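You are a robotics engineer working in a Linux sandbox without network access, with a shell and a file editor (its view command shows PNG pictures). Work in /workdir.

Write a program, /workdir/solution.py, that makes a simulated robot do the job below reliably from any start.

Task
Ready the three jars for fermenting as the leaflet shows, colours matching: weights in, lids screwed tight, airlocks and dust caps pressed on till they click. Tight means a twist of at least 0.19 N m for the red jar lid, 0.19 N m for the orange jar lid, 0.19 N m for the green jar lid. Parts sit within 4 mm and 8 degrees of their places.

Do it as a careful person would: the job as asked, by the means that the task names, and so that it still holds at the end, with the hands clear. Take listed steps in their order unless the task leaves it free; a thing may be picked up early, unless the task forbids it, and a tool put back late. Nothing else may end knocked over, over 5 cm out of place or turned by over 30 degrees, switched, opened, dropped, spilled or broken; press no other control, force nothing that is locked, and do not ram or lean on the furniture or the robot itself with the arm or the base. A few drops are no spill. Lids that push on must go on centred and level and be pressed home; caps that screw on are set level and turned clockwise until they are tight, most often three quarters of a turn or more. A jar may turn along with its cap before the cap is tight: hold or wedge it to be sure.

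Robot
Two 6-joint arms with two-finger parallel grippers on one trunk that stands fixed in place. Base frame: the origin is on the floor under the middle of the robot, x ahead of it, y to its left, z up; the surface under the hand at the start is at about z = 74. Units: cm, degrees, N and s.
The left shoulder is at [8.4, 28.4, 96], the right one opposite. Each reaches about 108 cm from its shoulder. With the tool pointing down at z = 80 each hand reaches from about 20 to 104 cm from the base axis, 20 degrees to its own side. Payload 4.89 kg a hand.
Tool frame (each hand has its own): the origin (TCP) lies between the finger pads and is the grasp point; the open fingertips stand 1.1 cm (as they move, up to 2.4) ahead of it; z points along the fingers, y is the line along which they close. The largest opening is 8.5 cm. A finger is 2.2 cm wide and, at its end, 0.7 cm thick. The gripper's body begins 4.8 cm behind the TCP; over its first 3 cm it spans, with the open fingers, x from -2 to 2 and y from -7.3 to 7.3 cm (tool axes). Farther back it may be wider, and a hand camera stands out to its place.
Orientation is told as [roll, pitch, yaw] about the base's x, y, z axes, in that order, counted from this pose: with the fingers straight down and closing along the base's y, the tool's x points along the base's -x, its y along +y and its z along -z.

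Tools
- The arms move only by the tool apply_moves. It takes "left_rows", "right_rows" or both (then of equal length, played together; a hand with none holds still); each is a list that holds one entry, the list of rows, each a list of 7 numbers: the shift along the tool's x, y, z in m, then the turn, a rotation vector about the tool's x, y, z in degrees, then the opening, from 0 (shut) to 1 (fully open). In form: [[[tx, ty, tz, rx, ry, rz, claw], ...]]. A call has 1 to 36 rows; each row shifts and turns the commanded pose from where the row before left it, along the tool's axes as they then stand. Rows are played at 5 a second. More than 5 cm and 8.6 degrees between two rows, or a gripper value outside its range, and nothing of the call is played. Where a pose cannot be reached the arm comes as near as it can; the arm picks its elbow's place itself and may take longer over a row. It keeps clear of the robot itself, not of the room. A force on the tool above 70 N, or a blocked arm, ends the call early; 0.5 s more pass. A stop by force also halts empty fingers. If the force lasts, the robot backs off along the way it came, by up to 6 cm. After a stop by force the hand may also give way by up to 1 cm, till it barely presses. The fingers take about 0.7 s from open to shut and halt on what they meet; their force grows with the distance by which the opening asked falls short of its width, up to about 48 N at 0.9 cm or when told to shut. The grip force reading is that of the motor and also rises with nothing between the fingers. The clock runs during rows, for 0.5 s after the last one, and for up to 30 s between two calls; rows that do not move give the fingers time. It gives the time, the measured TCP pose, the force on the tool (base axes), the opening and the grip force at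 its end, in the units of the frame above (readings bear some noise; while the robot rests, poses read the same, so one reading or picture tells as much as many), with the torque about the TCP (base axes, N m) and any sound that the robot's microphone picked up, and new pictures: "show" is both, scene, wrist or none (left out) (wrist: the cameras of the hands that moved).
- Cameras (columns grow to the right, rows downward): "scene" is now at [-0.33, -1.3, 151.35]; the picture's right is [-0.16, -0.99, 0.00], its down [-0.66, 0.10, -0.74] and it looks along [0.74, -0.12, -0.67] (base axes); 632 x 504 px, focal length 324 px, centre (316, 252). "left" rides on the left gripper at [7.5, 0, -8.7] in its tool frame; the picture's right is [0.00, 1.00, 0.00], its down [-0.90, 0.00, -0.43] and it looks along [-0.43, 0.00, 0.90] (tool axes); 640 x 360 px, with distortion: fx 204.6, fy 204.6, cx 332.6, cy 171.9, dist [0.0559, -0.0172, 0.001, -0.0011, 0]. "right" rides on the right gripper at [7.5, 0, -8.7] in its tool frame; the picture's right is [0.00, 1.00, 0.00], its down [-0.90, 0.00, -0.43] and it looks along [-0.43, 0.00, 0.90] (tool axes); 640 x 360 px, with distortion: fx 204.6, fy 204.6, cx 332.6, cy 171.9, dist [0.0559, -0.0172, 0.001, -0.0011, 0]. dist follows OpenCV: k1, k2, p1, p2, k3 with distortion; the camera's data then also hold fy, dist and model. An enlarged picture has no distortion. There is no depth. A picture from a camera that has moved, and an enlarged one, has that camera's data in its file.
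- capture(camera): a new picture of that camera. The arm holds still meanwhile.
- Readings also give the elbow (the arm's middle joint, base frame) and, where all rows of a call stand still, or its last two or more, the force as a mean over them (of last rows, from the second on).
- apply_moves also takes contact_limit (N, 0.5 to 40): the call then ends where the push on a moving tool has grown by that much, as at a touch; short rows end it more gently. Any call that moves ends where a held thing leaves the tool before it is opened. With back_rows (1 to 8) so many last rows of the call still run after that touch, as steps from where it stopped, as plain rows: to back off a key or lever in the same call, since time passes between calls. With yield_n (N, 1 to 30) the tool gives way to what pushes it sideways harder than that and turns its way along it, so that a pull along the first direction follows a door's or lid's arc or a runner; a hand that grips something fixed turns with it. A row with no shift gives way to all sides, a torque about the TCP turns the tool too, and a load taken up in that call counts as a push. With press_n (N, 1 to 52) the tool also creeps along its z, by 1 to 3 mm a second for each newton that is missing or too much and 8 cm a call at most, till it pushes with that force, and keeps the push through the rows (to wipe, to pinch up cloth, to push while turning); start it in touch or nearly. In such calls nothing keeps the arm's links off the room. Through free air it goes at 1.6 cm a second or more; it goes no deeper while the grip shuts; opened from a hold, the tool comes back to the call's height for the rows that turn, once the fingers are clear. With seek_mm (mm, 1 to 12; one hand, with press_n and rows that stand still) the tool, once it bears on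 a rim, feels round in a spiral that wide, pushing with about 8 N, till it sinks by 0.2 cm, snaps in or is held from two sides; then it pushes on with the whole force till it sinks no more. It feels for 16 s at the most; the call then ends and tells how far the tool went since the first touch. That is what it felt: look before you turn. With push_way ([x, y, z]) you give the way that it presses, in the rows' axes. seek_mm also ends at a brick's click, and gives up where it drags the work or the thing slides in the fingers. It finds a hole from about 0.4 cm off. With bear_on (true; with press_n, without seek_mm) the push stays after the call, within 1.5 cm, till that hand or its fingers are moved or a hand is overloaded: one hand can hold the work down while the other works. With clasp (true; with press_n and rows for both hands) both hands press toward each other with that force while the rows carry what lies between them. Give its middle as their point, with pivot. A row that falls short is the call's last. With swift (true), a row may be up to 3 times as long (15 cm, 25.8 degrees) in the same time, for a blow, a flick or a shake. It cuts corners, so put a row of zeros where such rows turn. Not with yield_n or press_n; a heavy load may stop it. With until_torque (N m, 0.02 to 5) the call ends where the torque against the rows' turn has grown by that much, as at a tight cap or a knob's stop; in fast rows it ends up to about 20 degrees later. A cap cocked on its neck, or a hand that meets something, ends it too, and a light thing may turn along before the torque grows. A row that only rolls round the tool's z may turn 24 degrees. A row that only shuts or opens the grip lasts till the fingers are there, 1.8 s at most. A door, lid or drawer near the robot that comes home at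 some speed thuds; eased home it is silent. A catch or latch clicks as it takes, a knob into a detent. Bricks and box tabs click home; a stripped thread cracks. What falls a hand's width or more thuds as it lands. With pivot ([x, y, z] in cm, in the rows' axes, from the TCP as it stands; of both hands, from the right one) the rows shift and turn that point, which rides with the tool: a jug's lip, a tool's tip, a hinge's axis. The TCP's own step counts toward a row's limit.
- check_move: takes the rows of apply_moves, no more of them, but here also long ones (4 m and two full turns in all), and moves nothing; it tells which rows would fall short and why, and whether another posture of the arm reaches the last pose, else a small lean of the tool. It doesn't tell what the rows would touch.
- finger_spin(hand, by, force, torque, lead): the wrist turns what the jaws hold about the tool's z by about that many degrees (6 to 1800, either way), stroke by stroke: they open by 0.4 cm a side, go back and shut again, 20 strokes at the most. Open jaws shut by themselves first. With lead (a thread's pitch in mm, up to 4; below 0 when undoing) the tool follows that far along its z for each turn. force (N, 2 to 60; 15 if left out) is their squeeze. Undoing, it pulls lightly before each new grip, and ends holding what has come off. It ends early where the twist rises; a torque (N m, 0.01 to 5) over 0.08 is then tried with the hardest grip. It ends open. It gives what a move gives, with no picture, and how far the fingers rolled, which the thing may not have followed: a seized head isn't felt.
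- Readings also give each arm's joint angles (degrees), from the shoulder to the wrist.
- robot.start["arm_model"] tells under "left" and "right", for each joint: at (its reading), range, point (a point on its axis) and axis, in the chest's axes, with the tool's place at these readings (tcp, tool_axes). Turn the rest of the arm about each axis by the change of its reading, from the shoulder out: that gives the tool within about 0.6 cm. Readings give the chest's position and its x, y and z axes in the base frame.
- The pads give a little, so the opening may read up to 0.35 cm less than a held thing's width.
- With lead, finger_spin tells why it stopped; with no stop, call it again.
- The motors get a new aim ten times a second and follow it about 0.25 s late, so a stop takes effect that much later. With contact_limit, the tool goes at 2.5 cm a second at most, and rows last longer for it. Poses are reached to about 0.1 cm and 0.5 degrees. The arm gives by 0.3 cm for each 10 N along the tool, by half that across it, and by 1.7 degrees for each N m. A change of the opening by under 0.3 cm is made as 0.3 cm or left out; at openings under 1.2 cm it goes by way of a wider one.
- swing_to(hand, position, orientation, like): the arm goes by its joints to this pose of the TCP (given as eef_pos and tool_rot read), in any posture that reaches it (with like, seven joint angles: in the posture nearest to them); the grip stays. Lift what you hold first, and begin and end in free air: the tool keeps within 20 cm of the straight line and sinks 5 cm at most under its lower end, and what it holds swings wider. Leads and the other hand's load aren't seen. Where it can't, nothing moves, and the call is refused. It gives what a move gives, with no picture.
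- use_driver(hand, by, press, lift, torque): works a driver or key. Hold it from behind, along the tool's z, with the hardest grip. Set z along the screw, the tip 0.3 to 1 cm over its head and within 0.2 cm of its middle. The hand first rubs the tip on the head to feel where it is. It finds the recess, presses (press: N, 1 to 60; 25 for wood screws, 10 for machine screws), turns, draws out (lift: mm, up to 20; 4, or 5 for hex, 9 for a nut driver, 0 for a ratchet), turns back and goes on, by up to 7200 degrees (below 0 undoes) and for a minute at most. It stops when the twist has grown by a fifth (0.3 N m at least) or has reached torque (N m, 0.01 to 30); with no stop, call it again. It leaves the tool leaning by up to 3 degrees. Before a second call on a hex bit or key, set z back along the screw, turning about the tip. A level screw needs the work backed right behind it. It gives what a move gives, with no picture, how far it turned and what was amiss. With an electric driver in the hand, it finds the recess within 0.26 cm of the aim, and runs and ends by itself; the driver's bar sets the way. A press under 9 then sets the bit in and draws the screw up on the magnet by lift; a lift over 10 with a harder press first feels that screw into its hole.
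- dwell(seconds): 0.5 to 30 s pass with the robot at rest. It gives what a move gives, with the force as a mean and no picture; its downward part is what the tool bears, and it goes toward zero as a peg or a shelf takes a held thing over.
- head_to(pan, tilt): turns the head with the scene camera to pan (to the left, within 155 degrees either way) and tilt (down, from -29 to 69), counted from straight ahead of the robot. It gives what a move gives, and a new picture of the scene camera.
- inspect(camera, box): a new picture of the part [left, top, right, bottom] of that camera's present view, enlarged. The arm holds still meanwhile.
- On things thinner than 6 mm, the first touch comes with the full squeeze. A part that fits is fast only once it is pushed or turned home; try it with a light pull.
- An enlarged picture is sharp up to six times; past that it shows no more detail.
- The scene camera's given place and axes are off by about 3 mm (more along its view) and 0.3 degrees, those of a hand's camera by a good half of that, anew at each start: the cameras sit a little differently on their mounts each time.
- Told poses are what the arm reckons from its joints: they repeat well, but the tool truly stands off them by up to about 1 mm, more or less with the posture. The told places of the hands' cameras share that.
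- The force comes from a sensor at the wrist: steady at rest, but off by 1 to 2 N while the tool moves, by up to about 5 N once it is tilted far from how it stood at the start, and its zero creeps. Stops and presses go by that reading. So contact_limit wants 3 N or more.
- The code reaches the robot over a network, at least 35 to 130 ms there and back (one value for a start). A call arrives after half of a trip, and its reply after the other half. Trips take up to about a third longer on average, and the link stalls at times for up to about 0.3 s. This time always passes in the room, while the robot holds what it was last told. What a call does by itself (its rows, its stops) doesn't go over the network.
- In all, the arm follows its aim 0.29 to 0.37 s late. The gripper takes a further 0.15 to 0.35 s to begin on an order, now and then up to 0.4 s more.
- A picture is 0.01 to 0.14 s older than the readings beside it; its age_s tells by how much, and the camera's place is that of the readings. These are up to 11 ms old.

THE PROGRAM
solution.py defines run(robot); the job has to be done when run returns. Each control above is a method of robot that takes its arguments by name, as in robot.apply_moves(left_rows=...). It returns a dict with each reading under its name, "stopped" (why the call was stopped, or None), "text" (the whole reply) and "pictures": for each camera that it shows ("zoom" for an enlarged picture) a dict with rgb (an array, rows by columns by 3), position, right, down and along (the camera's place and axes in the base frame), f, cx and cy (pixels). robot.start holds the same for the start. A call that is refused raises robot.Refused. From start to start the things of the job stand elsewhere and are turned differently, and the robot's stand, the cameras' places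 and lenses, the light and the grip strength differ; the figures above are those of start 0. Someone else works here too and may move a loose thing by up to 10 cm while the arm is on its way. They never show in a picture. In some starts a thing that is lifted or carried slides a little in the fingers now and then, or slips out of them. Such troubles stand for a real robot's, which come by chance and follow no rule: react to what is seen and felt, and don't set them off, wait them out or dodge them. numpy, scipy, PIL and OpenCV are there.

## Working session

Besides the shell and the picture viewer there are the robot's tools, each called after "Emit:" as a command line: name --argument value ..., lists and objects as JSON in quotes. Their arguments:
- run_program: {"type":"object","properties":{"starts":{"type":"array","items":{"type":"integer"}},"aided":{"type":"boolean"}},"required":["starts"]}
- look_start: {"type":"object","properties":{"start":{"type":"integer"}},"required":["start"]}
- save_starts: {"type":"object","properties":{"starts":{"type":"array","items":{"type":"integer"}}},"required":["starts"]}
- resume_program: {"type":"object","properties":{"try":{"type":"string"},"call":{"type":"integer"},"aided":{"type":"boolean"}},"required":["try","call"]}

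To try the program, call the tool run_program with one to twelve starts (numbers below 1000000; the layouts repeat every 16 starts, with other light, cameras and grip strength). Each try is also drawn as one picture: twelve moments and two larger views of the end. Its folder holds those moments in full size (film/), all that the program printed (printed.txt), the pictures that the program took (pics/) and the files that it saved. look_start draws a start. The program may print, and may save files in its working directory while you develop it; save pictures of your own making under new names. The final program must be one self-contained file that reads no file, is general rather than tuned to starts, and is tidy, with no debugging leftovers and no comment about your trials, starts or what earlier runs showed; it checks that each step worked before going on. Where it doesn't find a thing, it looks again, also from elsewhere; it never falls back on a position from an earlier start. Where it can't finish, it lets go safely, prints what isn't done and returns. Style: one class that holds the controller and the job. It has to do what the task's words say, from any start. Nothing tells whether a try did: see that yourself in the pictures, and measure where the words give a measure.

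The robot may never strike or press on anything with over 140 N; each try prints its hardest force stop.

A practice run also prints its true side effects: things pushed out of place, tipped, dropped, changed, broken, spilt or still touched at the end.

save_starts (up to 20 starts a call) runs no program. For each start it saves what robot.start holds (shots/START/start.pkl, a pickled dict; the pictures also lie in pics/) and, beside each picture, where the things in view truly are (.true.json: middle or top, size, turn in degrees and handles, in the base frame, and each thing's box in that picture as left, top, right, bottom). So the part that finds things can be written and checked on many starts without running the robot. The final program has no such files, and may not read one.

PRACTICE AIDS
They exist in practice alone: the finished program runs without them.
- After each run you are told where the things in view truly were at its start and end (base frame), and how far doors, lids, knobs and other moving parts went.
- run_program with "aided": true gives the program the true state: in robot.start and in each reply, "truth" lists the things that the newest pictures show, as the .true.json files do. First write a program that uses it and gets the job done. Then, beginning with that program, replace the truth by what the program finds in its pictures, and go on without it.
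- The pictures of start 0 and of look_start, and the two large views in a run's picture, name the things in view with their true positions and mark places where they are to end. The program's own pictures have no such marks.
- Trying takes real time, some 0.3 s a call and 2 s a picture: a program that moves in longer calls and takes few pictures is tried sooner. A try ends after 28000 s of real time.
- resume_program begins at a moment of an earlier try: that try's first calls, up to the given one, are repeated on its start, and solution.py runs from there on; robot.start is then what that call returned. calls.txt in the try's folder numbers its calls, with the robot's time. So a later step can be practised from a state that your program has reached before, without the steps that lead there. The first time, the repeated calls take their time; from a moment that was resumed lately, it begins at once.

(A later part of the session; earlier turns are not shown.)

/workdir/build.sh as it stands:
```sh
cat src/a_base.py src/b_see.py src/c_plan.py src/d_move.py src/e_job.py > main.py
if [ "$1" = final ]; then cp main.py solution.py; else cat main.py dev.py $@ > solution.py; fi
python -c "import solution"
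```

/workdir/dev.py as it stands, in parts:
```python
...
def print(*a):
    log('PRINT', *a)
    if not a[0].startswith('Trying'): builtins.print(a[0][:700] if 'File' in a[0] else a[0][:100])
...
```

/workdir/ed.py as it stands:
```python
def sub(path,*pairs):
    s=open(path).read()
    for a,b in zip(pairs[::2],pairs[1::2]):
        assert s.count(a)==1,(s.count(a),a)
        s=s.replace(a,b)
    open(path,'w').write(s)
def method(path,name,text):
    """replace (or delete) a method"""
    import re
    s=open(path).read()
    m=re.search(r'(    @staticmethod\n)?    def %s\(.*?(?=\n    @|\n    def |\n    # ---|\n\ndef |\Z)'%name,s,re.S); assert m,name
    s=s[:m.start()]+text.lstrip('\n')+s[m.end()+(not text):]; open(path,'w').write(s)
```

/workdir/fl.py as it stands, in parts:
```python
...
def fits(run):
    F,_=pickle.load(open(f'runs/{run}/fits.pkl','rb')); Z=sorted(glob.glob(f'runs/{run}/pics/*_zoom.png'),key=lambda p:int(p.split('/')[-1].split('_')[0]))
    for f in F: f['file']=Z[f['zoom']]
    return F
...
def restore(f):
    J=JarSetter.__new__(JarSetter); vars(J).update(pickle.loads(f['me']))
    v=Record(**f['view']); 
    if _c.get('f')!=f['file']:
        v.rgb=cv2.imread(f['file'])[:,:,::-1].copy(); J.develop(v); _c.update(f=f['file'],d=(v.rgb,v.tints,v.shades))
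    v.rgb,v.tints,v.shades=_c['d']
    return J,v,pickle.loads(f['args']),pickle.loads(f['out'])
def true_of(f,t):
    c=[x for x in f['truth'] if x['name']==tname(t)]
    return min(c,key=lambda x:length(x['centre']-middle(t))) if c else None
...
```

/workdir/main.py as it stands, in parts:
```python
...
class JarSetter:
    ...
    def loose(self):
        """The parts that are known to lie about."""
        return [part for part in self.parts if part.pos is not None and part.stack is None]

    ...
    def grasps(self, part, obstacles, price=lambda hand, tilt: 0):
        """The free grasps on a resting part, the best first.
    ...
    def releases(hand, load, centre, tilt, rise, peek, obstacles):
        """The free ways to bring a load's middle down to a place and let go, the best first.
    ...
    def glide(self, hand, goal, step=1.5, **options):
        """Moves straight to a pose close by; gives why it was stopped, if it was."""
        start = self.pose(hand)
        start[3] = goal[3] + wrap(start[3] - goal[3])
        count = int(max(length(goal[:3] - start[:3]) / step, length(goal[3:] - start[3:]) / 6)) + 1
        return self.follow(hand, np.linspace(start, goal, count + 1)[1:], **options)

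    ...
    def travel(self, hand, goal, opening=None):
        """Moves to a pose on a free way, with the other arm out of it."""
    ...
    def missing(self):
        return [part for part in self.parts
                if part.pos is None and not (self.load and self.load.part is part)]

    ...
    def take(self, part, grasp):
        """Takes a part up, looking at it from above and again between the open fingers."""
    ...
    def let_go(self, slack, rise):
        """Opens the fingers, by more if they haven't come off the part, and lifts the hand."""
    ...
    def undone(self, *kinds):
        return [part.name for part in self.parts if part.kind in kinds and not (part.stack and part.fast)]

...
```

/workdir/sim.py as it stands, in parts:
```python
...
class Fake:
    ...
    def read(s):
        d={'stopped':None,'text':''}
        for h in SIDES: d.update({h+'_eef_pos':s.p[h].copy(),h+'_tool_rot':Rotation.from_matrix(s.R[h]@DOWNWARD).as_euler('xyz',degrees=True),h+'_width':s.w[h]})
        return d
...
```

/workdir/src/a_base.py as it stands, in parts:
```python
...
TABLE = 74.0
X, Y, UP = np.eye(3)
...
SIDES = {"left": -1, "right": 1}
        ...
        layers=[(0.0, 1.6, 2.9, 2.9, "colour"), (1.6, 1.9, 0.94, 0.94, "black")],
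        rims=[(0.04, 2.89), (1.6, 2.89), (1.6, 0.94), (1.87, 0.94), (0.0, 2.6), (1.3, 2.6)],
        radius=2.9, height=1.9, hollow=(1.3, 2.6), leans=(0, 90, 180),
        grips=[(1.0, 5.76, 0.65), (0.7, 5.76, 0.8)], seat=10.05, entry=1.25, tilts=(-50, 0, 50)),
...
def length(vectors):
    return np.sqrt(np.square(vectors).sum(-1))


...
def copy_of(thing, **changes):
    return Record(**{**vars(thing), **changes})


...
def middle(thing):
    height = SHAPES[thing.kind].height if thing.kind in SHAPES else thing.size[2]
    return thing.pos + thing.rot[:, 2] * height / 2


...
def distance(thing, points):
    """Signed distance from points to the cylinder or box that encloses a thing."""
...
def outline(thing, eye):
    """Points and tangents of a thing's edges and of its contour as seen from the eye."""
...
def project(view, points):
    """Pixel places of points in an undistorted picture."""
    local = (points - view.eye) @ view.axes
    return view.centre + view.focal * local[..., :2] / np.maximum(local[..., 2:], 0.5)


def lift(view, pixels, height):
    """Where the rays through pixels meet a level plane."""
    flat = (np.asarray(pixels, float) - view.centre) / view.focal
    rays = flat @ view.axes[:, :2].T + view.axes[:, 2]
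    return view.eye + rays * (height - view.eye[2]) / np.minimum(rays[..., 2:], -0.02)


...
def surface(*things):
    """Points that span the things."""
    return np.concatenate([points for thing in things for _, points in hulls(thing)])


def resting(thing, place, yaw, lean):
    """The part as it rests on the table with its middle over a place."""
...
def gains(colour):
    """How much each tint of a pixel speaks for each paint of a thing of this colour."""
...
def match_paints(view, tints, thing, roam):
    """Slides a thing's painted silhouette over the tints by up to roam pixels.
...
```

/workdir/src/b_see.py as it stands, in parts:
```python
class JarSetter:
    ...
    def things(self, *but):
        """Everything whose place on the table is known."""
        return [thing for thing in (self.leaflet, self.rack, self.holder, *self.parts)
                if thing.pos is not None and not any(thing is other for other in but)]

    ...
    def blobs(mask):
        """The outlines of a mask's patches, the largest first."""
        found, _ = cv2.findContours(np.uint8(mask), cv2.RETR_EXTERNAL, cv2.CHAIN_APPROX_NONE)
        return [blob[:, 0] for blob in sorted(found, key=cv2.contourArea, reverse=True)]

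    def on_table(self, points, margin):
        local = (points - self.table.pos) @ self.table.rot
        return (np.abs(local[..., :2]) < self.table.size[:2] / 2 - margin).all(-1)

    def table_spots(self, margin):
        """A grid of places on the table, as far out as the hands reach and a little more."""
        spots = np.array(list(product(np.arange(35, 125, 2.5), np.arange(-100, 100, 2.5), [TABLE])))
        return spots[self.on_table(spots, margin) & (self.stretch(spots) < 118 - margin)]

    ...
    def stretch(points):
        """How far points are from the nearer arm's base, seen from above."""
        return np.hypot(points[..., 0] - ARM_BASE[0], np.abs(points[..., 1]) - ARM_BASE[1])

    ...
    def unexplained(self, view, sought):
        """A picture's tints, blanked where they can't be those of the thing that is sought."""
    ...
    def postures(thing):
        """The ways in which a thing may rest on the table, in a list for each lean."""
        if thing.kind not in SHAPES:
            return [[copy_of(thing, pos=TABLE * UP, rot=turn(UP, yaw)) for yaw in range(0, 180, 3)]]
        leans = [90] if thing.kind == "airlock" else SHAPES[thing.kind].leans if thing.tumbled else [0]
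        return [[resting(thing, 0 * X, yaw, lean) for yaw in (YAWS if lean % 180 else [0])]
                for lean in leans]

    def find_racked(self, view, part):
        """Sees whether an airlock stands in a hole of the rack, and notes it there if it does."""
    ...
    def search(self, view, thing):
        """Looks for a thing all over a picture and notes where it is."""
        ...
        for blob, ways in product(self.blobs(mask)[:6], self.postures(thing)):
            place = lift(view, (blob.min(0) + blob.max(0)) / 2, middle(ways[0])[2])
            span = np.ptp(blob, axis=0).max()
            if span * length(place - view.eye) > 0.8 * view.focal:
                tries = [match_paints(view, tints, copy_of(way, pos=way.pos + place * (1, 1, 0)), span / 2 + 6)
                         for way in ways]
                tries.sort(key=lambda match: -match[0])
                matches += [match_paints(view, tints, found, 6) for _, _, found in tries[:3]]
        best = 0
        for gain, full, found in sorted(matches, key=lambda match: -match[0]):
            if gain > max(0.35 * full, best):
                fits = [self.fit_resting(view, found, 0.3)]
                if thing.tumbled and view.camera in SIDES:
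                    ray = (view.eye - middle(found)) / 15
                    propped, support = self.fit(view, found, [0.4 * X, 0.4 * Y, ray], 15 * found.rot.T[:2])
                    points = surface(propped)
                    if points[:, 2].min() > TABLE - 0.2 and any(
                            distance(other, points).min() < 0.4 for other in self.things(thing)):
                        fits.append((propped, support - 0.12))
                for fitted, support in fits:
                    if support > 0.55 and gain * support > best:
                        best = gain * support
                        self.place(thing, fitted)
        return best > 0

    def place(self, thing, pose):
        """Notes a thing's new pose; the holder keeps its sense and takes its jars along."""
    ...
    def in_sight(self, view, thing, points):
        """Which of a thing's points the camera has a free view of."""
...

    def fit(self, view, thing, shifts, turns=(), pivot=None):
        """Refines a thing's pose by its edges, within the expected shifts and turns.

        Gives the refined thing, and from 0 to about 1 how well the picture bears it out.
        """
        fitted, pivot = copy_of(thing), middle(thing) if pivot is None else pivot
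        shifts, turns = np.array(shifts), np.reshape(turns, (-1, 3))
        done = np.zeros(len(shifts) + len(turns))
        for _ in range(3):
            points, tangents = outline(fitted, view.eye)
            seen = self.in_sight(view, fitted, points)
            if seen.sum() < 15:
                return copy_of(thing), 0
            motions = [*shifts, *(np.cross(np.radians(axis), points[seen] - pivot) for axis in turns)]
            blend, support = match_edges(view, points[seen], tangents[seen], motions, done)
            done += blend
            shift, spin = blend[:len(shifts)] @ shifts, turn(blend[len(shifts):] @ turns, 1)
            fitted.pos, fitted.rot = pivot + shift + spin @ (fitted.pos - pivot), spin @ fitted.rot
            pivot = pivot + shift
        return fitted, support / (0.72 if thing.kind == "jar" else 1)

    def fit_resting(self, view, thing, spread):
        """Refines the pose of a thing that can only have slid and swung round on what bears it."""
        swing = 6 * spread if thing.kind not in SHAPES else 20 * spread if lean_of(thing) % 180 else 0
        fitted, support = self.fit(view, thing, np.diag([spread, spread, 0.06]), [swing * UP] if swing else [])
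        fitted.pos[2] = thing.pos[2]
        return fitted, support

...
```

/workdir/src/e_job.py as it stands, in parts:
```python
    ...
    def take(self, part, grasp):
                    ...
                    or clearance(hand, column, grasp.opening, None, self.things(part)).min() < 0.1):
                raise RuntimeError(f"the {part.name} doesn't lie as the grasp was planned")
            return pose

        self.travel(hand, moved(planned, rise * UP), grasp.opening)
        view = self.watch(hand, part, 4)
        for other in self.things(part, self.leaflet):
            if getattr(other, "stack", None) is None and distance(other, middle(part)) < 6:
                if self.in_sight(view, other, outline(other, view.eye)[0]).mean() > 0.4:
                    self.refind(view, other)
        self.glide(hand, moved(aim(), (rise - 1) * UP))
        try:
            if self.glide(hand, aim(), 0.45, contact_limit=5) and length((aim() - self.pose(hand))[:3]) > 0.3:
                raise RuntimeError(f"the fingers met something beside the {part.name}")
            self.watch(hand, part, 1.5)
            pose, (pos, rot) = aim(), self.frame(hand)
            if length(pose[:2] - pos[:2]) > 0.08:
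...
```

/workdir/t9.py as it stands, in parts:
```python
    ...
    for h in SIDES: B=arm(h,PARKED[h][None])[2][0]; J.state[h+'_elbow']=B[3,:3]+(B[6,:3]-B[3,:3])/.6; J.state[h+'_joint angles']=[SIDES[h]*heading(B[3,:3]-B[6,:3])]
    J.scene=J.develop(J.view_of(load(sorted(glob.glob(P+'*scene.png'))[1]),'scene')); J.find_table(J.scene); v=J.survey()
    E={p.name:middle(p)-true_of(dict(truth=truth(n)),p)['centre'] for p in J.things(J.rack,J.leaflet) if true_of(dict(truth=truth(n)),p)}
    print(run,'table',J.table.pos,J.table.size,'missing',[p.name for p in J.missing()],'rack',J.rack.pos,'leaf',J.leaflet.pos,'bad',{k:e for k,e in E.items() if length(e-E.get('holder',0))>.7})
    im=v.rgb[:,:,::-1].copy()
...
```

```bash
cd /workdir && cat vf.py; cat > t14.py <<'E'
"""search on the drop pictures"""
import sys
from fl import *
for run in ('015_start17','015_start21','015_start25'):
    F=fits(run)
    for i,f in enumerate(F):
        if f['by']!='shots': continue
        J,v,a,out=restore(f); t=a[0]
        p=next(p for p in J.parts if p.name==t.name); p.pos=None; p.tumbled=True
        tr=true_of(f,t)
        ok=J.search(v,p)
        print(run,i,t.name,'true',np.array(tr['centre']),tr['tilt'],'->',ok and (middle(p),round(np.degrees(np.arccos(p.rot[2,2])))),flush=True)
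E
python t14.py
```

```text
"""vf.py run:fit ... -> v/a.png : yellow = fitted, magenta = truth (centre shifted)"""
import sys
from fl import *
ims=[]
for a in sys.argv[1:]:
    run,i=a.split(':'); f=fits(run)[int(i)]; J,v,args,out=restore(f); t=true_of(f,out)
    T=[out]+([copy_of(args[0],pos=args[0].pos+t['centre']-middle(args[0]))] if t else [])
    im=draw(J,v,T); raw=draw(J,v,[])
    P=project(v,surface(*T))*2; lo=np.maximum(P.min(0)-40,0).astype(int); hi=(P.max(0)+40).astype(int)
    c=np.hstack([x[lo[1]:hi[1],lo[0]:hi[0]] for x in(raw,im)]); s=min(1400/c.shape[1],500/c.shape[0]); c=cv2.resize(c,None,fx=s,fy=s,interpolation=cv2.INTER_AREA)
    ims.append(np.pad(c,((0,4),(0,1400-c.shape[1]),(0,0))))
cv2.imwrite('v/a.png',np.vstack(ims))
015_start17 6 red cap true [105.  -61.1  74.7] 180 -> (array([105.  , -61.04,  74.7 ]), 0)
015_start17 7 red cap true [105.  -61.1  74.7] 180 -> (array([105.  , -61.04,  74.7 ]), 0)
015_start17 12 green cap true [105.3  30.   74.7] 180 -> (array([105.34,  30.02,  74.7 ]), 0)
015_start17 13 green cap true [105.3  30.   74.7] 180 -> (array([105.3 ,  30.02,  74.7 ]), 0)
015_start17 14 green cap true [105.3  30.   74.7] 180 -> (array([105.32,  30.04,  74.7 ]), 0)
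015_start17 19 red lid true [ 98.5 -39.7  74.9] 0 -> (array([ 98.14, -54.25,  74.95]), 180)
015_start17 20 red lid true [ 98.5 -39.7  74.9] 0 -> False
015_start17 21 red lid true [ 98.5 -39.7  74.9] 0 -> False
015_start17 26 green lid true [ 68.2 -21.5  74.9] 0 -> (array([87.07, 14.7 , 74.95]), 180)
015_start17 27 green lid true [ 68.2 -21.5  74.9] 0 -> False
015_start17 28 green lid true [ 68.2 -21.5  74.9] 0 -> False
015_start17 33 first weight true [80.8 11.6 75.1] 0 -> (array([92.8 , 22.89, 75.1 ]), 0)
015_start17 34 first weight true [80.8 11.6 75.1] 0 -> False
015_start17 35 first weight true [80.8 11.6 75.1] 0 -> False
015_start17 40 orange jar true [84.2 41.2 79.2] 0 -> False
015_start17 41 orange jar true [84.2 41.2 79.2] 0 -> (array([88.69, 42.52, 76.75]), 90)
015_start17 42 orange jar true [84.2 41.2 79.2] 0 -> (array([88.7 , 42.5 , 76.75]), 90)
015_start21 8 red cap true [103.3 -65.9  74.7] 180 -> (array([103.3 , -65.85,  74.7 ]), 0)
015_start21 9 red cap true [103.3 -65.9  74.7] 180 -> (array([103.29, -65.85,  74.7 ]), 0)
015_start21 14 green cap true [98.  11.9 76. ] 90 -> (array([98.12, 12.01, 75.95]), 90)
015_start21 15 green cap true [98.  11.9 76. ] 90 -> (array([98.17, 12.04, 75.95]), 90)
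015_start21 22 green lid true [ 87.5 -65.   76.9] 90 -> (array([ 87.5 , -64.96,  76.9 ]), 90)
015_start21 23 green lid true [ 87.5 -65.   76.9] 90 -> (array([ 87.5 , -64.93,  76.9 ]), 90)
015_start21 28 first weight true [112.6  32.4  75.1] 0 -> (array([112.59,  32.43,  75.1 ]), 0)
015_start21 29 first weight true [112.6  32.4  75.1] 0 -> (array([112.6 ,  32.45,  75.1 ]), 0)
015_start21 34 orange jar true [90.8 35.  76.8] 90 -> (array([90.71, 35.02, 76.75]), 90)
015_start21 35 orange jar true [90.8 35.  76.8] 90 -> (array([90.74, 35.05, 76.75]), 90)
015_start25 21 red cap true [14.5 -9.7  5.3] 0 -> False
015_start25 22 red cap true [14.5 -9.7  5.3] 0 -> False
015_start25 23 red cap true [14.5 -9.7  5.3] 0 -> False
015_start25 28 green cap true [ 21.3 -96.5   0.7] 0 -> False
015_start25 29 green cap true [ 21.3 -96.5   0.7] 0 -> False
015_start25 30 green cap true [ 21.3 -96.5   0.7] 0 -> False
015_start25 42 green lid true [ 40.3 -69.5   0.9] 180 -> False
015_start25 43 green lid true [ 40.3 -69.5   0.9] 180 -> False
015_start25 44 green lid true [ 40.3 -69.5   0.9] 180 -> False
015_start25 49 first weight true [70.2 -1.6 75.1] 0 -> False
015_start25 50 first weight true [70.2 -1.6 75.1] 0 -> (array([70.06, -1.56, 75.1 ]), 0)
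015_start25 51 first weight true [70.2 -1.6 75.1] 0 -> (array([70.08, -1.57, 75.1 ]), 0)
015_start25 56 orange jar true [  285.7  1587.4 -6004.6] 152 -> False
```

```bash
cd /workdir && cat > t15.py <<'E'
"""upright vs upside-down evidence"""
import sys
from fl import *
ims=[]
def test(run,i):
    f=fits(run)[i]; J,v,a,out=restore(f); t=a[0]
    p=next(p for p in J.parts if p.name==t.name); p.pos=None; p.tumbled=True
    if not J.search(v,p): print(run,i,'none'); return
    c=middle(p); p.pos=None; res=[]
    for lean in (0,180):
        g,q=J.fit_resting(v,resting(p,c,0,lean),.3); n=J.in_sight(v,g,outline(g,v.eye)[0]).sum(); res.append(f'{lean}: q{q:.2f} n{n} ev{(q-.5)*n:.0f}')
    print(run,i,t.name,res,f'px/cm {v.focal/length(c-v.eye):.0f}')
    P=project(v,surface(g)); lo=np.maximum(P.min(0)-10,0).astype(int); hi=(P.max(0)+10).astype(int)
    ims.append(cv2.resize(v.rgb[lo[1]:hi[1],lo[0]:hi[0],::-1],(200,200),interpolation=cv2.INTER_CUBIC))
for run,I in (('015_start17',(6,7,12,13,14,19,26)),('015_start21',(8,9))):
    for i in I: test(run,i)
for run in ('014_start16','014_start20','014_start23'):
    F=fits(run); seen=set()
    for i,f in enumerate(F):
        t=pickle.loads(f['args'])[0]
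        if f['by']=='refind' and t.kind in('cap','lid') and t.name not in seen and f['q']>.8 and (t.kind=='cap' or t.colour=='green'): seen.add(t.name); test(run,i)
while len(ims)%7: ims.append(ims[0]*0)
cv2.imwrite('v/a.png',np.vstack([np.hstack(ims[i:i+7]) for i in range(0,len(ims),7)]))
E
python t15.py
```

```text
015_start17 6 red cap ['0: q0.98 n75 ev36', '180: q0.89 n142 ev55'] px/cm 12
015_start17 7 red cap ['0: q0.99 n75 ev36', '180: q0.90 n142 ev57'] px/cm 44
015_start17 12 green cap ['0: q0.97 n77 ev36', '180: q0.85 n142 ev50'] px/cm 13
015_start17 13 green cap ['0: q0.97 n57 ev27', '180: q0.94 n127 ev56'] px/cm 13
015_start17 14 green cap ['0: q0.97 n57 ev27', '180: q0.78 n129 ev37'] px/cm 45
015_start17 19 red lid ['0: q0.68 n147 ev26', '180: q0.82 n199 ev65'] px/cm 12
015_start17 26 green lid ['0: q0.58 n150 ev13', '180: q0.74 n199 ev48'] px/cm 12
015_start21 8 red cap ['0: q0.98 n73 ev35', '180: q0.89 n140 ev55'] px/cm 13
015_start21 9 red cap ['0: q0.99 n73 ev36', '180: q0.86 n141 ev51'] px/cm 45
014_start16 92 green lid ['0: q0.88 n149 ev57', '180: q0.49 n199 ev-3'] px/cm 27
014_start16 135 orange cap ['0: q0.91 n81 ev33', '180: q0.51 n142 ev2'] px/cm 30
014_start16 144 green cap ['0: q0.91 n82 ev34', '180: q0.49 n141 ev-1'] px/cm 31
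014_start16 153 red cap ['0: q0.93 n82 ev35', '180: q0.51 n121 ev1'] px/cm 31
014_start20 66 green lid ['0: q0.86 n150 ev54', '180: q0.48 n199 ev-4'] px/cm 26
014_start20 128 red cap ['0: q0.91 n80 ev33', '180: q0.53 n143 ev4'] px/cm 30
014_start20 137 orange cap ['0: q0.93 n80 ev34', '180: q0.53 n143 ev5'] px/cm 30
014_start20 146 green cap ['0: q0.89 n80 ev31', '180: q0.51 n143 ev1'] px/cm 30
014_start23 87 green lid ['0: q0.85 n151 ev54', '180: q0.50 n198 ev-1'] px/cm 27
014_start23 139 red cap ['0: q0.92 n81 ev34', '180: q0.52 n142 ev3'] px/cm 29
014_start23 152 orange cap ['0: q0.92 n81 ev34', '180: q0.55 n142 ev7'] px/cm 29
014_start23 168 green cap ['0: q0.88 n81 ev31', '180: q0.53 n142 ev4'] px/cm 29
```

View /workdir/v/a.png

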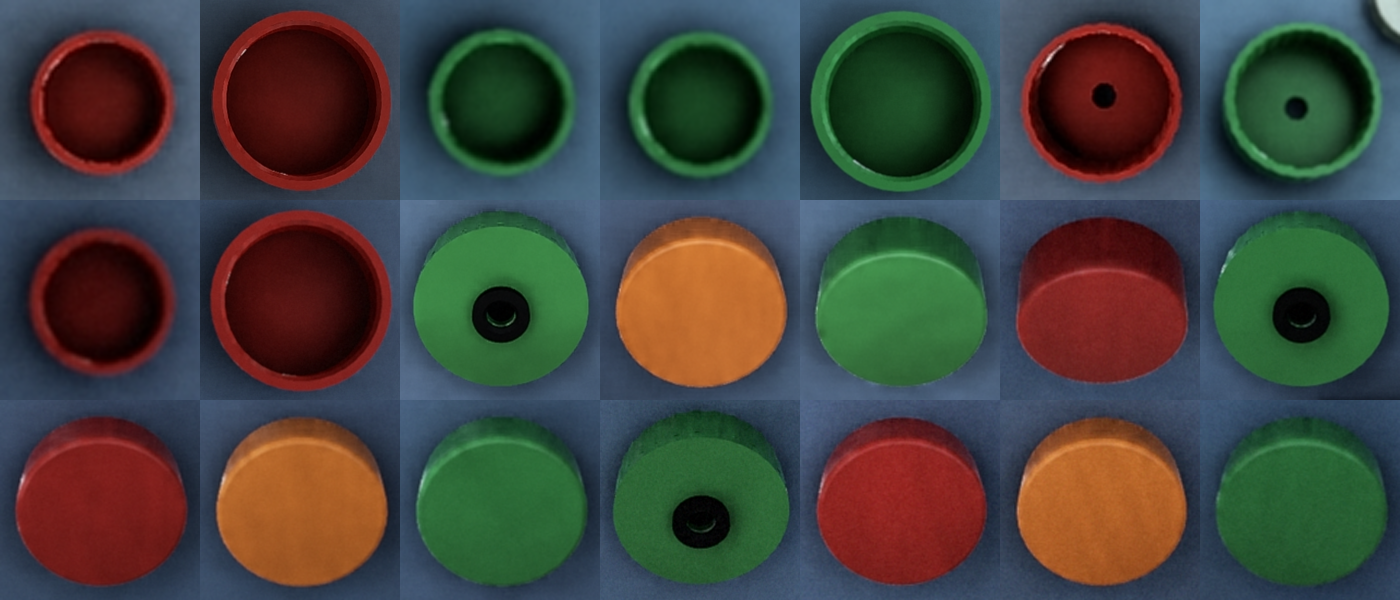

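```bash
cd /workdir && python - <<'E'
from ed import *
sub('src/b_see.py','''        best = 0
        for gain, full, found in sorted(matches, key=lambda match: -match[0]):
            if gain > max(0.35 * full, best):
''','''        best = needed = 0
        for gain, full, found in sorted(matches, key=lambda match: -match[0]):
            if gain > max(0.35 * full, needed):
''','''                    if support > 0.55 and gain * support > best:
                        best = gain * support
                        self.place(thing, fitted)
''','''                    evidence = (support - 0.5) * self.showing(view, fitted).sum()
                    if evidence > 6 and gain ** 2 * evidence > best:
                        best, needed = gain ** 2 * evidence, 0.7 * gain
                        self.place(thing, fitted)
                        self.dbg = (round(gain / full, 2), round(support, 2), round(evidence), round(self.showing(view, fitted).mean(), 2))
''','''    def fit(self, view''','''    def showing(self, view, thing):
        """Which points of a thing's outline are in sight."""
        return self.in_sight(view, thing, outline(thing, view.eye)[0])

    def fit(self, view''')
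sub('src/e_job.py','self.in_sight(view, other, outline(other, view.eye)[0]).mean()','self.showing(view, other).mean()')
sub('src/a_base.py','(0.0, 2.6), (1.3, 2.6)]','(0.0, 2.53), (1.3, 2.53)]','hollow=(1.3, 2.6)','hollow=(1.3, 2.53)')
E
./build.sh; python t15.py | grep lid; sed -i 's/,flush=True)/,ok and J.dbg,flush=True)/' t14.py; python t14.py | grep -v False | cut -c10-200 | sed 's/np.float64//g'
cat > t16.py <<'E'
"""phantom search: false positives. python t16.py run every"""
import sys,time
from fl import *
run=sys.argv[1]; F=fits(run); seen=set(); n=0
for i,f in enumerate(F):
    if f['zoom'] in seen or f['view']['focal']>int(sys.argv[2]): continue
    seen.add(f['zoom']); J,v,a,out=restore(f); n+=1
    for p in J.parts:
        if p.pos is None or p.name in('second weight','third weight'): continue
        if any(q.kind==p.kind and q.colour==p.colour and q.pos is None for q in J.parts): continue
        g=copy_of(p,name='phantom',pos=None,stack=None,tumbled=True)
        if J.search(v,g): print(run,i,f['by'],'load' if J.load else '',p.name,middle(g),round(np.degrees(np.arccos(g.rot[2,2]))),*J.dbg,'near',min(J.things(),key=lambda t:distance(t,middle(g))).name,flush=True)
print(run,n,'views')
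E
(for r in 16 18 19 20 21 22; do python t16.py 014_start$r 330; done > o1.txt &  for r in 23 24 25 26 27 28; do timeout 200 python t16.py 014_start$r 330; done > o2.txt; wait); cat o1.txt o2.txt | cut -c1-200 | head -80
```

```text
015_start17 19 red lid ['0: q0.68 n147 ev26', '180: q0.86 n195 ev69'] px/cm 12
015_start17 26 green lid ['0: q0.59 n150 ev14', '180: q0.73 n196 ev45'] px/cm 12
014_start16 92 green lid ['0: q0.88 n149 ev57', '180: q0.50 n195 ev-1'] px/cm 27
014_start20 66 green lid ['0: q0.86 n150 ev54', '180: q0.49 n195 ev-3'] px/cm 26
014_start23 87 green lid ['0: q0.85 n151 ev54', '180: q0.51 n194 ev2'] px/cm 27
17 6 red cap true [105.  -61.1  74.7] 180 -> (array([104.99, -61.05,  74.7 ]), 180) ((0.9), np.float32(0.89), 55, (0.76))
17 7 red cap true [105.  -61.1  74.7] 180 -> (array([104.99, -61.04,  74.7 ]), 180) ((0.87), np.float32(0.9), 57, (0.76))
17 12 green cap true [105.3  30.   74.7] 180 -> (array([105.33,  30.01,  74.7 ]), 180) ((0.81), np.float32(0.86), 51, (0.76))
17 13 green cap true [105.3  30.   74.7] 180 -> (array([105.3 ,  29.97,  74.7 ]), 180) ((0.84), np.float32(0.94), 56, (0.73))
17 14 green cap true [105.3  30.   74.7] 180 -> (array([105.33,  30.02,  74.7 ]), 180) ((0.83), np.float32(0.72), 29, (0.74))
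17 19 red lid true [ 98.5 -39.7  74.9] 0 -> (array([ 98.15, -54.24,  74.95]), 180) ((0.73), np.float32(0.86), 69, (0.62))
17 26 green lid true [ 68.2 -21.5  74.9] 0 -> (array([87.09, 14.71, 74.95]), 180) ((0.63), np.float32(0.72), 44, (0.62))
17 33 first weight true [80.8 11.6 75.1] 0 -> (array([92.8 , 22.89, 75.1 ]), 0) ((0.88), np.float32(0.92), 47, (0.8))
17 41 orange jar true [84.2 41.2 79.2] 0 -> (array([88.69, 42.52, 76.75]), 90) ((0.37), np.float32(0.87), 84, (1.0))
17 42 orange jar true [84.2 41.2 79.2] 0 -> (array([88.7 , 42.5 , 76.75]), 90) ((0.41), np.float32(0.86), 81, (0.97))
21 8 red cap true [103.3 -65.9  74.7] 180 -> (array([103.28, -65.88,  74.7 ]), 180) ((0.91), np.float32(0.89), 55, (0.75))
21 9 red cap true [103.3 -65.9  74.7] 180 -> (array([103.29, -65.86,  74.7 ]), 180) ((0.92), np.float32(0.88), 53, (0.75))
21 14 green cap true [98.  11.9 76. ] 90 -> (array([98.12, 12.01, 75.95]), 90) ((0.9), np.float32(0.78), 19, (0.36))
21 15 green cap true [98.  11.9 76. ] 90 -> (array([98.17, 12.04, 75.95]), 90) ((0.83), np.float32(0.76), 18, (0.36))
21 22 green lid true [ 87.5 -65.   76.9] 90 -> (array([ 87.5 , -64.96,  76.9 ]), 90) ((0.75), np.float32(0.88), 40, (0.33))
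21 23 green lid true [ 87.5 -65.   76.9] 90 -> (array([ 87.5 , -64.92,  76.9 ]), 90) ((0.74), np.float32(0.9), 41, (0.33))
21 28 first weight true [112.6  32.4  75.1] 0 -> (array([112.59,  32.43,  75.1 ]), 0) ((0.92), np.float32(0.93), 49, (0.81))
21 29 first weight true [112.6  32.4  75.1] 0 -> (array([112.6 ,  32.45,  75.1 ]), 0) ((0.86), np.float32(0.9), 45, (0.81))
21 34 orange jar true [90.8 35.  76.8] 90 -> (array([90.71, 35.02, 76.75]), 90) ((0.74), np.float32(0.85), 66, (0.81))
21 35 orange jar true [90.8 35.  76.8] 90 -> (array([90.74, 35.05, 76.75]), 90) ((0.76), np.float32(0.84), 64, (0.81))
25 50 first weight true [70.2 -1.6 75.1] 0 -> (array([70.06, -1.56, 75.1 ]), 0) ((0.86), np.float32(0.97), 47, (0.78))
25 51 first weight true [70.2 -1.6 75.1] 0 -> (array([70.08, -1.57, 75.1 ]), 0) ((0.88), np.float32(0.89), 39, (0.78))
014_start16 129 check_load load orange jar [365.2   -7.24  87.02] 90 0.61 0.61 20 0.77 near leaflet
014_start16 129 check_load load orange cap [152.85  -9.79  74.7 ] 180 0.68 0.58 9 0.57 near leaflet
014_start16 10 views
014_start18 0 refind  red airlock [95.37 -7.11 75.6 ] 90 0.39 0.89 50 0.56 near red airlock
014_start18 6 check_load load red lid [95.72 -0.92 76.9 ] 90 0.5 0.76 8 0.09 near red airlock
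014_start18 6 check_load load red cap [98.24  0.45 75.95] 90 0.6 0.88 6 0.09 near red airlock
014_start18 11 refind  green jar [84.38 29.05 79.25] 0 0.78 0.99 86 0.76 near green jar
014_start18 13 search  green jar [84.37 29.05 79.25] 0 0.78 0.9 70 0.76 near green jar
014_start18 27 check_load load first weight [88.56 57.11 75.27] 134 0.54 0.61 7 0.49 near green jar
014_start18 34 refind  first weight [103.79  27.98  75.1 ] 0 0.49 0.64 6 0.33 near leaflet
014_start19 6 check_load load orange cap [ 86.84 -18.02  75.95] 90 0.45 0.72 8 0.19 near holder
014_start19 15 check_load load orange cap [ 87.47 -11.7   75.95] 90 0.54 0.72 7 0.17 near holder
014_start19 22 refind  first weight [145.42   5.51  75.27] 134 0.56 0.7 13 0.48 near leaflet
014_start19 24 check_load load green lid [107.47 -67.66  74.95] 0 0.36 0.57 11 0.51 near orange lid
014_start19 24 check_load load green cap [107.21 -69.34  74.7 ] 0 0.48 0.6 8 0.45 near orange lid
014_start19 24 check_load load green airlock [ 90.21 -41.71  78.1 ] 0 0.48 0.6 8 0.45 near rack
014_start19 24 check_load load first weight [ 78.31 -33.72  75.27] 134 0.36 0.59 9 0.68 near orange airlock
014_start19 28 check_load load first weight [ 93.64 -49.74  75.27] 134 0.42 0.96 16 0.25 near rack
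014_start19 94 check_load load red jar [ 97.81 -10.74  76.75] 90 0.39 0.91 39 0.42 near holder
014_start19 94 check_load load orange jar [ 98.55 -28.49  76.75] 90 0.52 0.69 13 0.3 near green airlock
014_start19 111 search  green jar [ 81.36 -25.75  76.75] 90 0.47 0.79 33 0.5 near holder
014_start19 118 check_load load green jar [ 97.7  -25.32  76.75] 90 0.36 0.74 14 0.25 near holder
014_start19 12 views
014_start20 15 check_load load red cap [103.5  -24.41  74.7 ] 0 0.58 0.86 6 0.09 near leaflet
014_start20 98 check_load load red jar [100.65 -21.26  76.75] 90 0.37 0.87 31 0.37 near leaflet
014_start20 107 check_load load red jar [102.27 -28.64  76.75] 90 0.54 0.71 26 0.54 near leaflet
014_start20 10 views
014_start21 0 refind  green airlock [ 71.96 -30.13  75.6 ] 90 0.52 0.56 9 0.65 near green airlock
014_start21 6 check_load load orange lid [ 94.07 -17.87  74.95] 0 0.43 0.8 8 0.09 near holder
014_start21 129 check_load load orange jar [ 99.52 -16.87  76.75] 90 0.36 0.73 16 0.31 near leaflet
014_start21 129 check_load load green jar [ 99.05 -32.81  76.75] 90 0.38 0.6 13 0.56 near green cap
014_start21 133 check_load load orange jar [ 99.03 -16.75  76.75] 90 0.42 0.94 43 0.43 near leaflet
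014_start21 6 views
014_start22 36 check_load load first weight [ 75.7  -33.86  76.18] 136 0.45 0.73 26 0.8 near orange lid
014_start22 8 views
014_start23 19 check_load load orange lid [ 91.74 -17.36  78.24] 61 0.49 0.7 7 0.11 near holder
014_start23 26 refind  first weight [104.41  41.67  75.27] 134 0.48 0.81 6 0.15 near red jar
014_start23 46 search  first weight [75.38 -8.66 75.1 ] 0 0.84 0.7 23 0.82 near orange cap
014_start23 112 check_load load orange jar [98.35 -1.75 76.75] 90 0.43 0.81 30 0.42 near leaflet
014_start23 112 check_load load green jar [94.44 12.62 76.75] 90 0.49 0.72 22 0.45 near holder
014_start23 133 check_load load orange jar [96.75  5.33 76.75] 90 0.51 0.82 28 0.39 near leaflet
014_start23 9 views
014_start24 19 check_load load green lid [ 97.66 -12.79  76.9 ] 90 0.47 0.77 6 0.07 near red airlock
014_start24 37 refind  first weight [97.55 40.78 75.27] 134 0.42 0.75 7 0.2 near orange jar
014_start24 39 check_load load first weight [ 87.82 -29.55  75.27] 134 0.56 0.93 10 0.17 near rack
014_start24 8 views
014_start25 22 refind  first weight [149.79   2.02  75.27] 134 0.52 0.64 9 0.49 near leaflet
014_start25 115 check_load load orange jar [106.97  -6.41  79.45] 11 0.37 0.7 14 0.31 near leaflet
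014_start25 7 views
014_start26 7 views
014_start27 10 check_load load orange lid [90.73 10.31 76.9 ] 90 0.46 0.83 7 0.07 near holder
014_start27 28 check_load load orange cap [ 93.49 -36.24  74.7 ] 0 0.38 0.69 7 0.21 near rack
014_start27 7 views
014_start28 37 check_load load first weight [ 88.58 -40.83  75.27] 134 0.54 0.8 8 0.2 near rack
014_start28 143 check_load load green jar [ 98.25 -31.23  76.75] 90 0.37 0.88 21 0.24 near rack
014_start28 7 viewsTraceback (most recent call last):
  File "/workdir/t16.py", line 12, in <module>
    if J.search(v,g): print(run,i,f['by'],'load' if J.load else '',p.name,middle(g),round(np.degrees(np.arccos(g.rot[2,2]))),*J.dbg,'near',min(J.things(),key=lambda t:distance(t,middle(g))).name,flush=True)
                                                                                                                              ^^^^^
AttributeError: 'JarSetter' object has no attribute 'dbg'
```

```bash
cd /workdir && python - <<'E'
from ed import *
method('src/b_see.py','search','''
    def candidates(self, view, thing):
        """Resting poses at which a thing's silhouette suits the picture: (gain, pose), best first."""
        tints = self.unexplained(view, thing)
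        mask = cv2.erode(np.uint8(gains(thing.colour)["colour"][tints] > 0), np.ones((5, 5)))
        matches = []
        for blob, ways in product(self.blobs(mask)[:6], self.postures(thing)):
            place = lift(view, (blob.min(0) + blob.max(0)) / 2, middle(ways[0])[2])
            span = np.ptp(blob, axis=0).max()
            if span * length(place - view.eye) > 0.8 * view.focal:
                guesses = [copy_of(way, pos=way.pos + place * (1, 1, 0)) for way in ways]
                tries = [match_paints(view, tints, guess, span / 2 + 6) for guess in guesses]
                tries.sort(key=lambda match: -match[0])
                matches += [match_paints(view, tints, found, 6) for _, _, found in tries[:3]]
        matches.sort(key=lambda match: -match[0])
        return [(gain, found) for gain, full, found in matches
                if gain > 0.33 * full and self.on_table(middle(found), 0)]

    def gap_round(self, thing, pose):
        """How far a thing at a pose would be from the others; below 0 if it would be within one."""
        points = np.vstack([surface(pose), middle(pose)])
        others = self.things(thing, self.leaflet)
        return min((distance(other, points).min() for other in others), default=np.inf)

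    def search(self, view, thing):
        """Looks for a thing all over a picture and notes where it is."""
        if thing.kind == "airlock" and self.rack.pos is not None and self.find_racked(view, thing):
            return True
        best = needed = 0
        for gain, found in self.candidates(view, thing):
            if gain < needed:
                break
            fits = [self.fit_resting(view, found, 0.3)]
            if thing.tumbled and view.camera in SIDES:
                shifts = [0.4 * X, 0.4 * Y, (view.eye - middle(found)) / 15]
                propped, support = self.fit(view, found, shifts, 15 * found.rot.T[:2])
                if surface(propped)[:, 2].min() > TABLE - 0.2 and self.gap_round(thing, propped) < 0.4:
                    fits.append((propped, support - 0.12))
            for fitted, support in fits:
                evidence = (support - 0.5) * self.showing(view, fitted).sum()
                if evidence > 11 and gain ** 2 * evidence > best and self.gap_round(thing, fitted) > -0.7:
                    best, needed = gain ** 2 * evidence, 0.7 * gain
                    self.dbg = (round(float(support), 2), round(evidence), round(float(self.showing(view, fitted).mean()), 2))
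                    self.place(thing, fitted)
        return best > 0
''')
sub('t9.py',"    J.scene=J.develop","    EV={}\n    def se(v,t,o=J.search):\n        J.dbg=(0,99); r=o(v,t)\n        if r: EV[t.name]=J.dbg[:2]\n        return r\n    J.search=se\n    J.scene=J.develop","print(run,'table',J.table.pos,J.table.size,'missing',[p.name for p in J.missing()],'rack',J.rack.pos,'leaf',J.leaflet.pos,","print(run,sorted(EV.items(),key=lambda e:e[1][1])[:3],'missing',[p.name for p in J.missing()],'rack',J.rack.pos is not None,")
sub('t16.py',"f['view']['focal']>int(sys.argv[2])","f['view']['focal']>int(sys.argv[2]) or f['by']=='check_load'","n+=1","n+=1; J.dbg=['rack']")
E
./build.sh; python t9.py $(cd runs; ls -d 014_start*) | cut -c1-220; (for r in 16 18 19 20 21 22; do timeout 80 python t16.py 014_start$r 420; done > o1.txt 2>&1 &  for r in 23 24 25 26 27 28; do timeout 80 python t16.py 014_start$r 420; done > o2.txt 2>&1; wait); cat o1.txt o2.txt | cut -c1-200 | head -60
```

```text
014_start16 [('third weight', (0.75, 28)), ('first weight', (0.77, 31)), ('second weight', (0.82, 36))] missing [] rack True bad {}
014_start18 [('first weight', (0.8, 33)), ('second weight', (0.79, 34)), ('green cap', (0.92, 36))] missing [] rack True bad {}
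014_start19 [('green cap', (0.92, 35)), ('third weight', (0.81, 36)), ('red cap', (0.94, 37))] missing [] rack True bad {}
014_start20 [('green airlock', (0.67, 30)), ('second weight', (0.78, 33)), ('third weight', (0.78, 33))] missing [] rack True bad {}
014_start21 [('second weight', (0.81, 35)), ('green cap', (0.94, 37)), ('third weight', (0.82, 37))] missing [] rack True bad {}
014_start22 [('second weight', (0.73, 27)), ('third weight', (0.77, 31)), ('first weight', (0.79, 33))] missing ['red cap'] rack True bad {}
014_start23 [('second weight', (0.8, 34)), ('third weight', (0.81, 35)), ('green cap', (0.93, 36))] missing [] rack True bad {'red jar': array([-0.21, -0.55,  0.05]), 'green lid': array([ 1.08, -1.36,  0.05]), 'orange ai
014_start24 [('third weight', (0.8, 33)), ('green airlock', (0.69, 36)), ('first weight', (0.81, 36))] missing [] rack True bad {}
014_start25 [('third weight', (0.8, 35)), ('green cap', (0.93, 36)), ('first weight', (0.82, 37))] missing [] rack True bad {}
014_start26 [('third weight', (0.79, 33)), ('green cap', (0.94, 35)), ('second weight', (0.81, 36))] missing [] rack True bad {}
014_start27 [('red cap', (0.95, 38)), ('green cap', (0.95, 38)), ('green airlock', (0.71, 38))] missing [] rack True bad {}
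014_start28 [('second weight', (0.78, 31)), ('first weight', (0.78, 33)), ('orange cap', (0.92, 35))] missing ['third weight'] rack True bad {}
014_start16 142 find_seat load orange jar [ 98.44 -12.99  76.75] 90 0.73 48 0.9 near holder
014_start16 179 find_seat load red jar [ 86.41 -23.06  76.75] 90 0.69 43 1.0 near holder
014_start16 32 views
014_start18 11 refind  green jar [84.38 29.05 79.25] 0 0.99 86 0.76 near green jar
014_start18 13 search  green jar [84.37 29.05 79.25] 0 0.9 70 0.76 near green jar
014_start18 168 find_seat load orange jar [ 98.42 -24.52  76.75] 90 0.69 41 0.93 near leaflet
014_start18 30 views
014_start19 27 find_seat load green airlock [ 90.21 -41.71  78.1 ] 0 rack near rack
014_start19 27 find_seat load first weight [ 78.39 -33.9   75.27] 134 0.63 12 0.67 near orange airlock
014_start19 31 find_seat load first weight [ 93.64 -49.74  75.27] 134 0.96 16 0.25 near rack
014_start19 97 find_seat load red jar [ 97.81 -10.74  76.75] 90 0.91 39 0.42 near holder
014_start19 97 find_seat load orange jar [ 98.55 -28.49  76.75] 90 0.69 13 0.3 near green airlock
014_start19 106 find_seat load orange jar [ 94.85 -17.73  76.75] 90 0.91 35 0.37 near holder
014_start19 121 find_seat load green jar [ 97.7  -25.32  76.75] 90 0.74 14 0.25 near holder
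014_start20 101 find_seat load red jar [100.65 -21.26  76.75] 90 0.87 31 0.37 near leaflet
014_start20 110 find_seat load red jar [102.27 -28.64  76.75] 90 0.71 26 0.54 near leaflet
014_start20 135 find_seat load red jar [ 97.26 -37.02  76.75] 90 0.67 34 0.88 near rack
014_start20 31 views
014_start21 123 find_seat load orange jar [ 94.25 -22.32  76.75] 90 0.69 21 0.48 near holder
014_start21 132 find_seat load orange jar [ 99.52 -16.87  76.75] 90 0.73 16 0.31 near leaflet
014_start21 132 find_seat load green jar [ 99.05 -32.81  76.75] 90 0.6 13 0.56 near green cap
014_start21 136 find_seat load orange jar [ 99.03 -16.75  76.75] 90 0.94 43 0.43 near leaflet
014_start21 146 find_seat load orange jar [100.5  -28.13  76.75] 90 0.66 34 0.93 near green cap
014_start21 155 find_seat load red jar [ 74.48 -21.43  76.75] 90 0.7 42 0.9 near holder
014_start21 25 views
014_start22 39 find_seat load first weight [ 75.7  -33.86  76.18] 136 0.73 26 0.8 near orange lid
014_start22 130 find_seat load orange jar [93.55 -0.79 77.55] 92 0.78 30 0.47 near holder
014_start22 26 views
014_start23 46 search  first weight [75.38 -8.66 75.1 ] 0 0.7 23 0.82 near orange cap
014_start23 104 find_seat load green jar [90.84  0.98 80.08] 80 0.64 17 0.52 near green jar
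014_start23 115 find_seat load orange jar [98.35 -1.75 76.75] 90 0.81 30 0.42 near leaflet
014_start23 115 find_seat load green jar [94.44 12.62 76.75] 90 0.72 22 0.45 near holder
014_start23 136 find_seat load orange jar [96.75  5.33 76.75] 90 0.82 28 0.39 near leaflet
014_start23 30 views
014_start24 149 find_seat load green jar [ 97.94 -26.27  76.75] 90 0.67 36 0.9 near rack
014_start24 158 find_seat load red jar [83.97 22.65 76.75] 90 0.69 38 0.87 near holder
014_start24 31 views
014_start25 90 find_seat load orange airlock [ 90.32 -61.47  78.1 ] 0 rack near rack
014_start25 109 find_seat load red jar [89.57 -8.65 79.25] 0 0.65 12 0.35 near holder
014_start25 109 find_seat load orange jar [ 92.43 -21.8   76.75] 90 0.71 20 0.41 near green airlock
014_start25 137 find_seat load red jar [100.79 -18.42  76.75] 90 0.71 43 0.9 near leaflet
014_start25 22 views
014_start26 48 views
014_start27 51 views
014_start28 137 find_seat load orange jar [ 95.06 -21.36  76.75] 90 0.69 22 0.51 near holder
014_start28 146 find_seat load orange jar [ 98.55 -14.54  76.75] 90 0.97 40 0.37 near leaflet
014_start28 146 find_seat load green jar [ 98.25 -31.23  76.75] 90 0.88 21 0.24 near rack
014_start28 25 views
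```

```bash
cd /workdir && python - <<'E'
from ed import *
import re
s=open('src/b_see.py').read(); s=re.sub(r' +self\.dbg = .*\n','',s); open('src/b_see.py','w').write(s)
E
cat > e10.py <<'E'

class Exp(Dev):
    todo = None
    def advance(s, kind):
        if s.todo is None:
            n = int(s.robot.start['pictures']['scene']['rgb'].sum()) % 5
            s.todo = [[('jar', 20, 5.2)], [('jar', 20, 5.2)], [('lid', 80, 4.5)], [('cap', 80, 4.5)], [('cap', 45, 2.2)]][n]
        if s.todo and s.todo[0][0] == kind and len(s.undone(kind)) < 3 and all(p.fast for p in s.parts if p.stack):
            _, tilt, h = s.todo.pop()
            for part in s.loose():
                G = part.kind == kind and s.grasps(part, s.things(part), lambda hand, t: 0 if t == -45 else None)
                if G:
                    s.take(part, copy_of(G[0], direct=False)); hand = G[0].hand
                    spots = s.table_spots(19); spots = spots[s.stretch(spots) < 98]; room = np.min([distance(t, spots + UP) for t in s.things()], 0)
                    for spot in spots[np.argsort(-room)]:
                        W = s.releases(hand, s.load, spot + h * UP, tilt, 2, 0, s.things()) or s.releases(hand, s.load, spot + (h + 3) * UP, tilt - 8, 2, 0, s.things())
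                        if W: break
                    s.travel(hand, W[0].look); s.glide(hand, W[0].pose, contact_limit=5); s.let_go(2.5, 7)
                    part.last_seen, part.tumbled = spot, True; print(f'DROP {part.name} {tilt} {spot}')
                    raise RuntimeError('dropped')
        return super().advance(kind)
Dev = Exp
E
./build.sh e10.py
```

```text
(no output)
```

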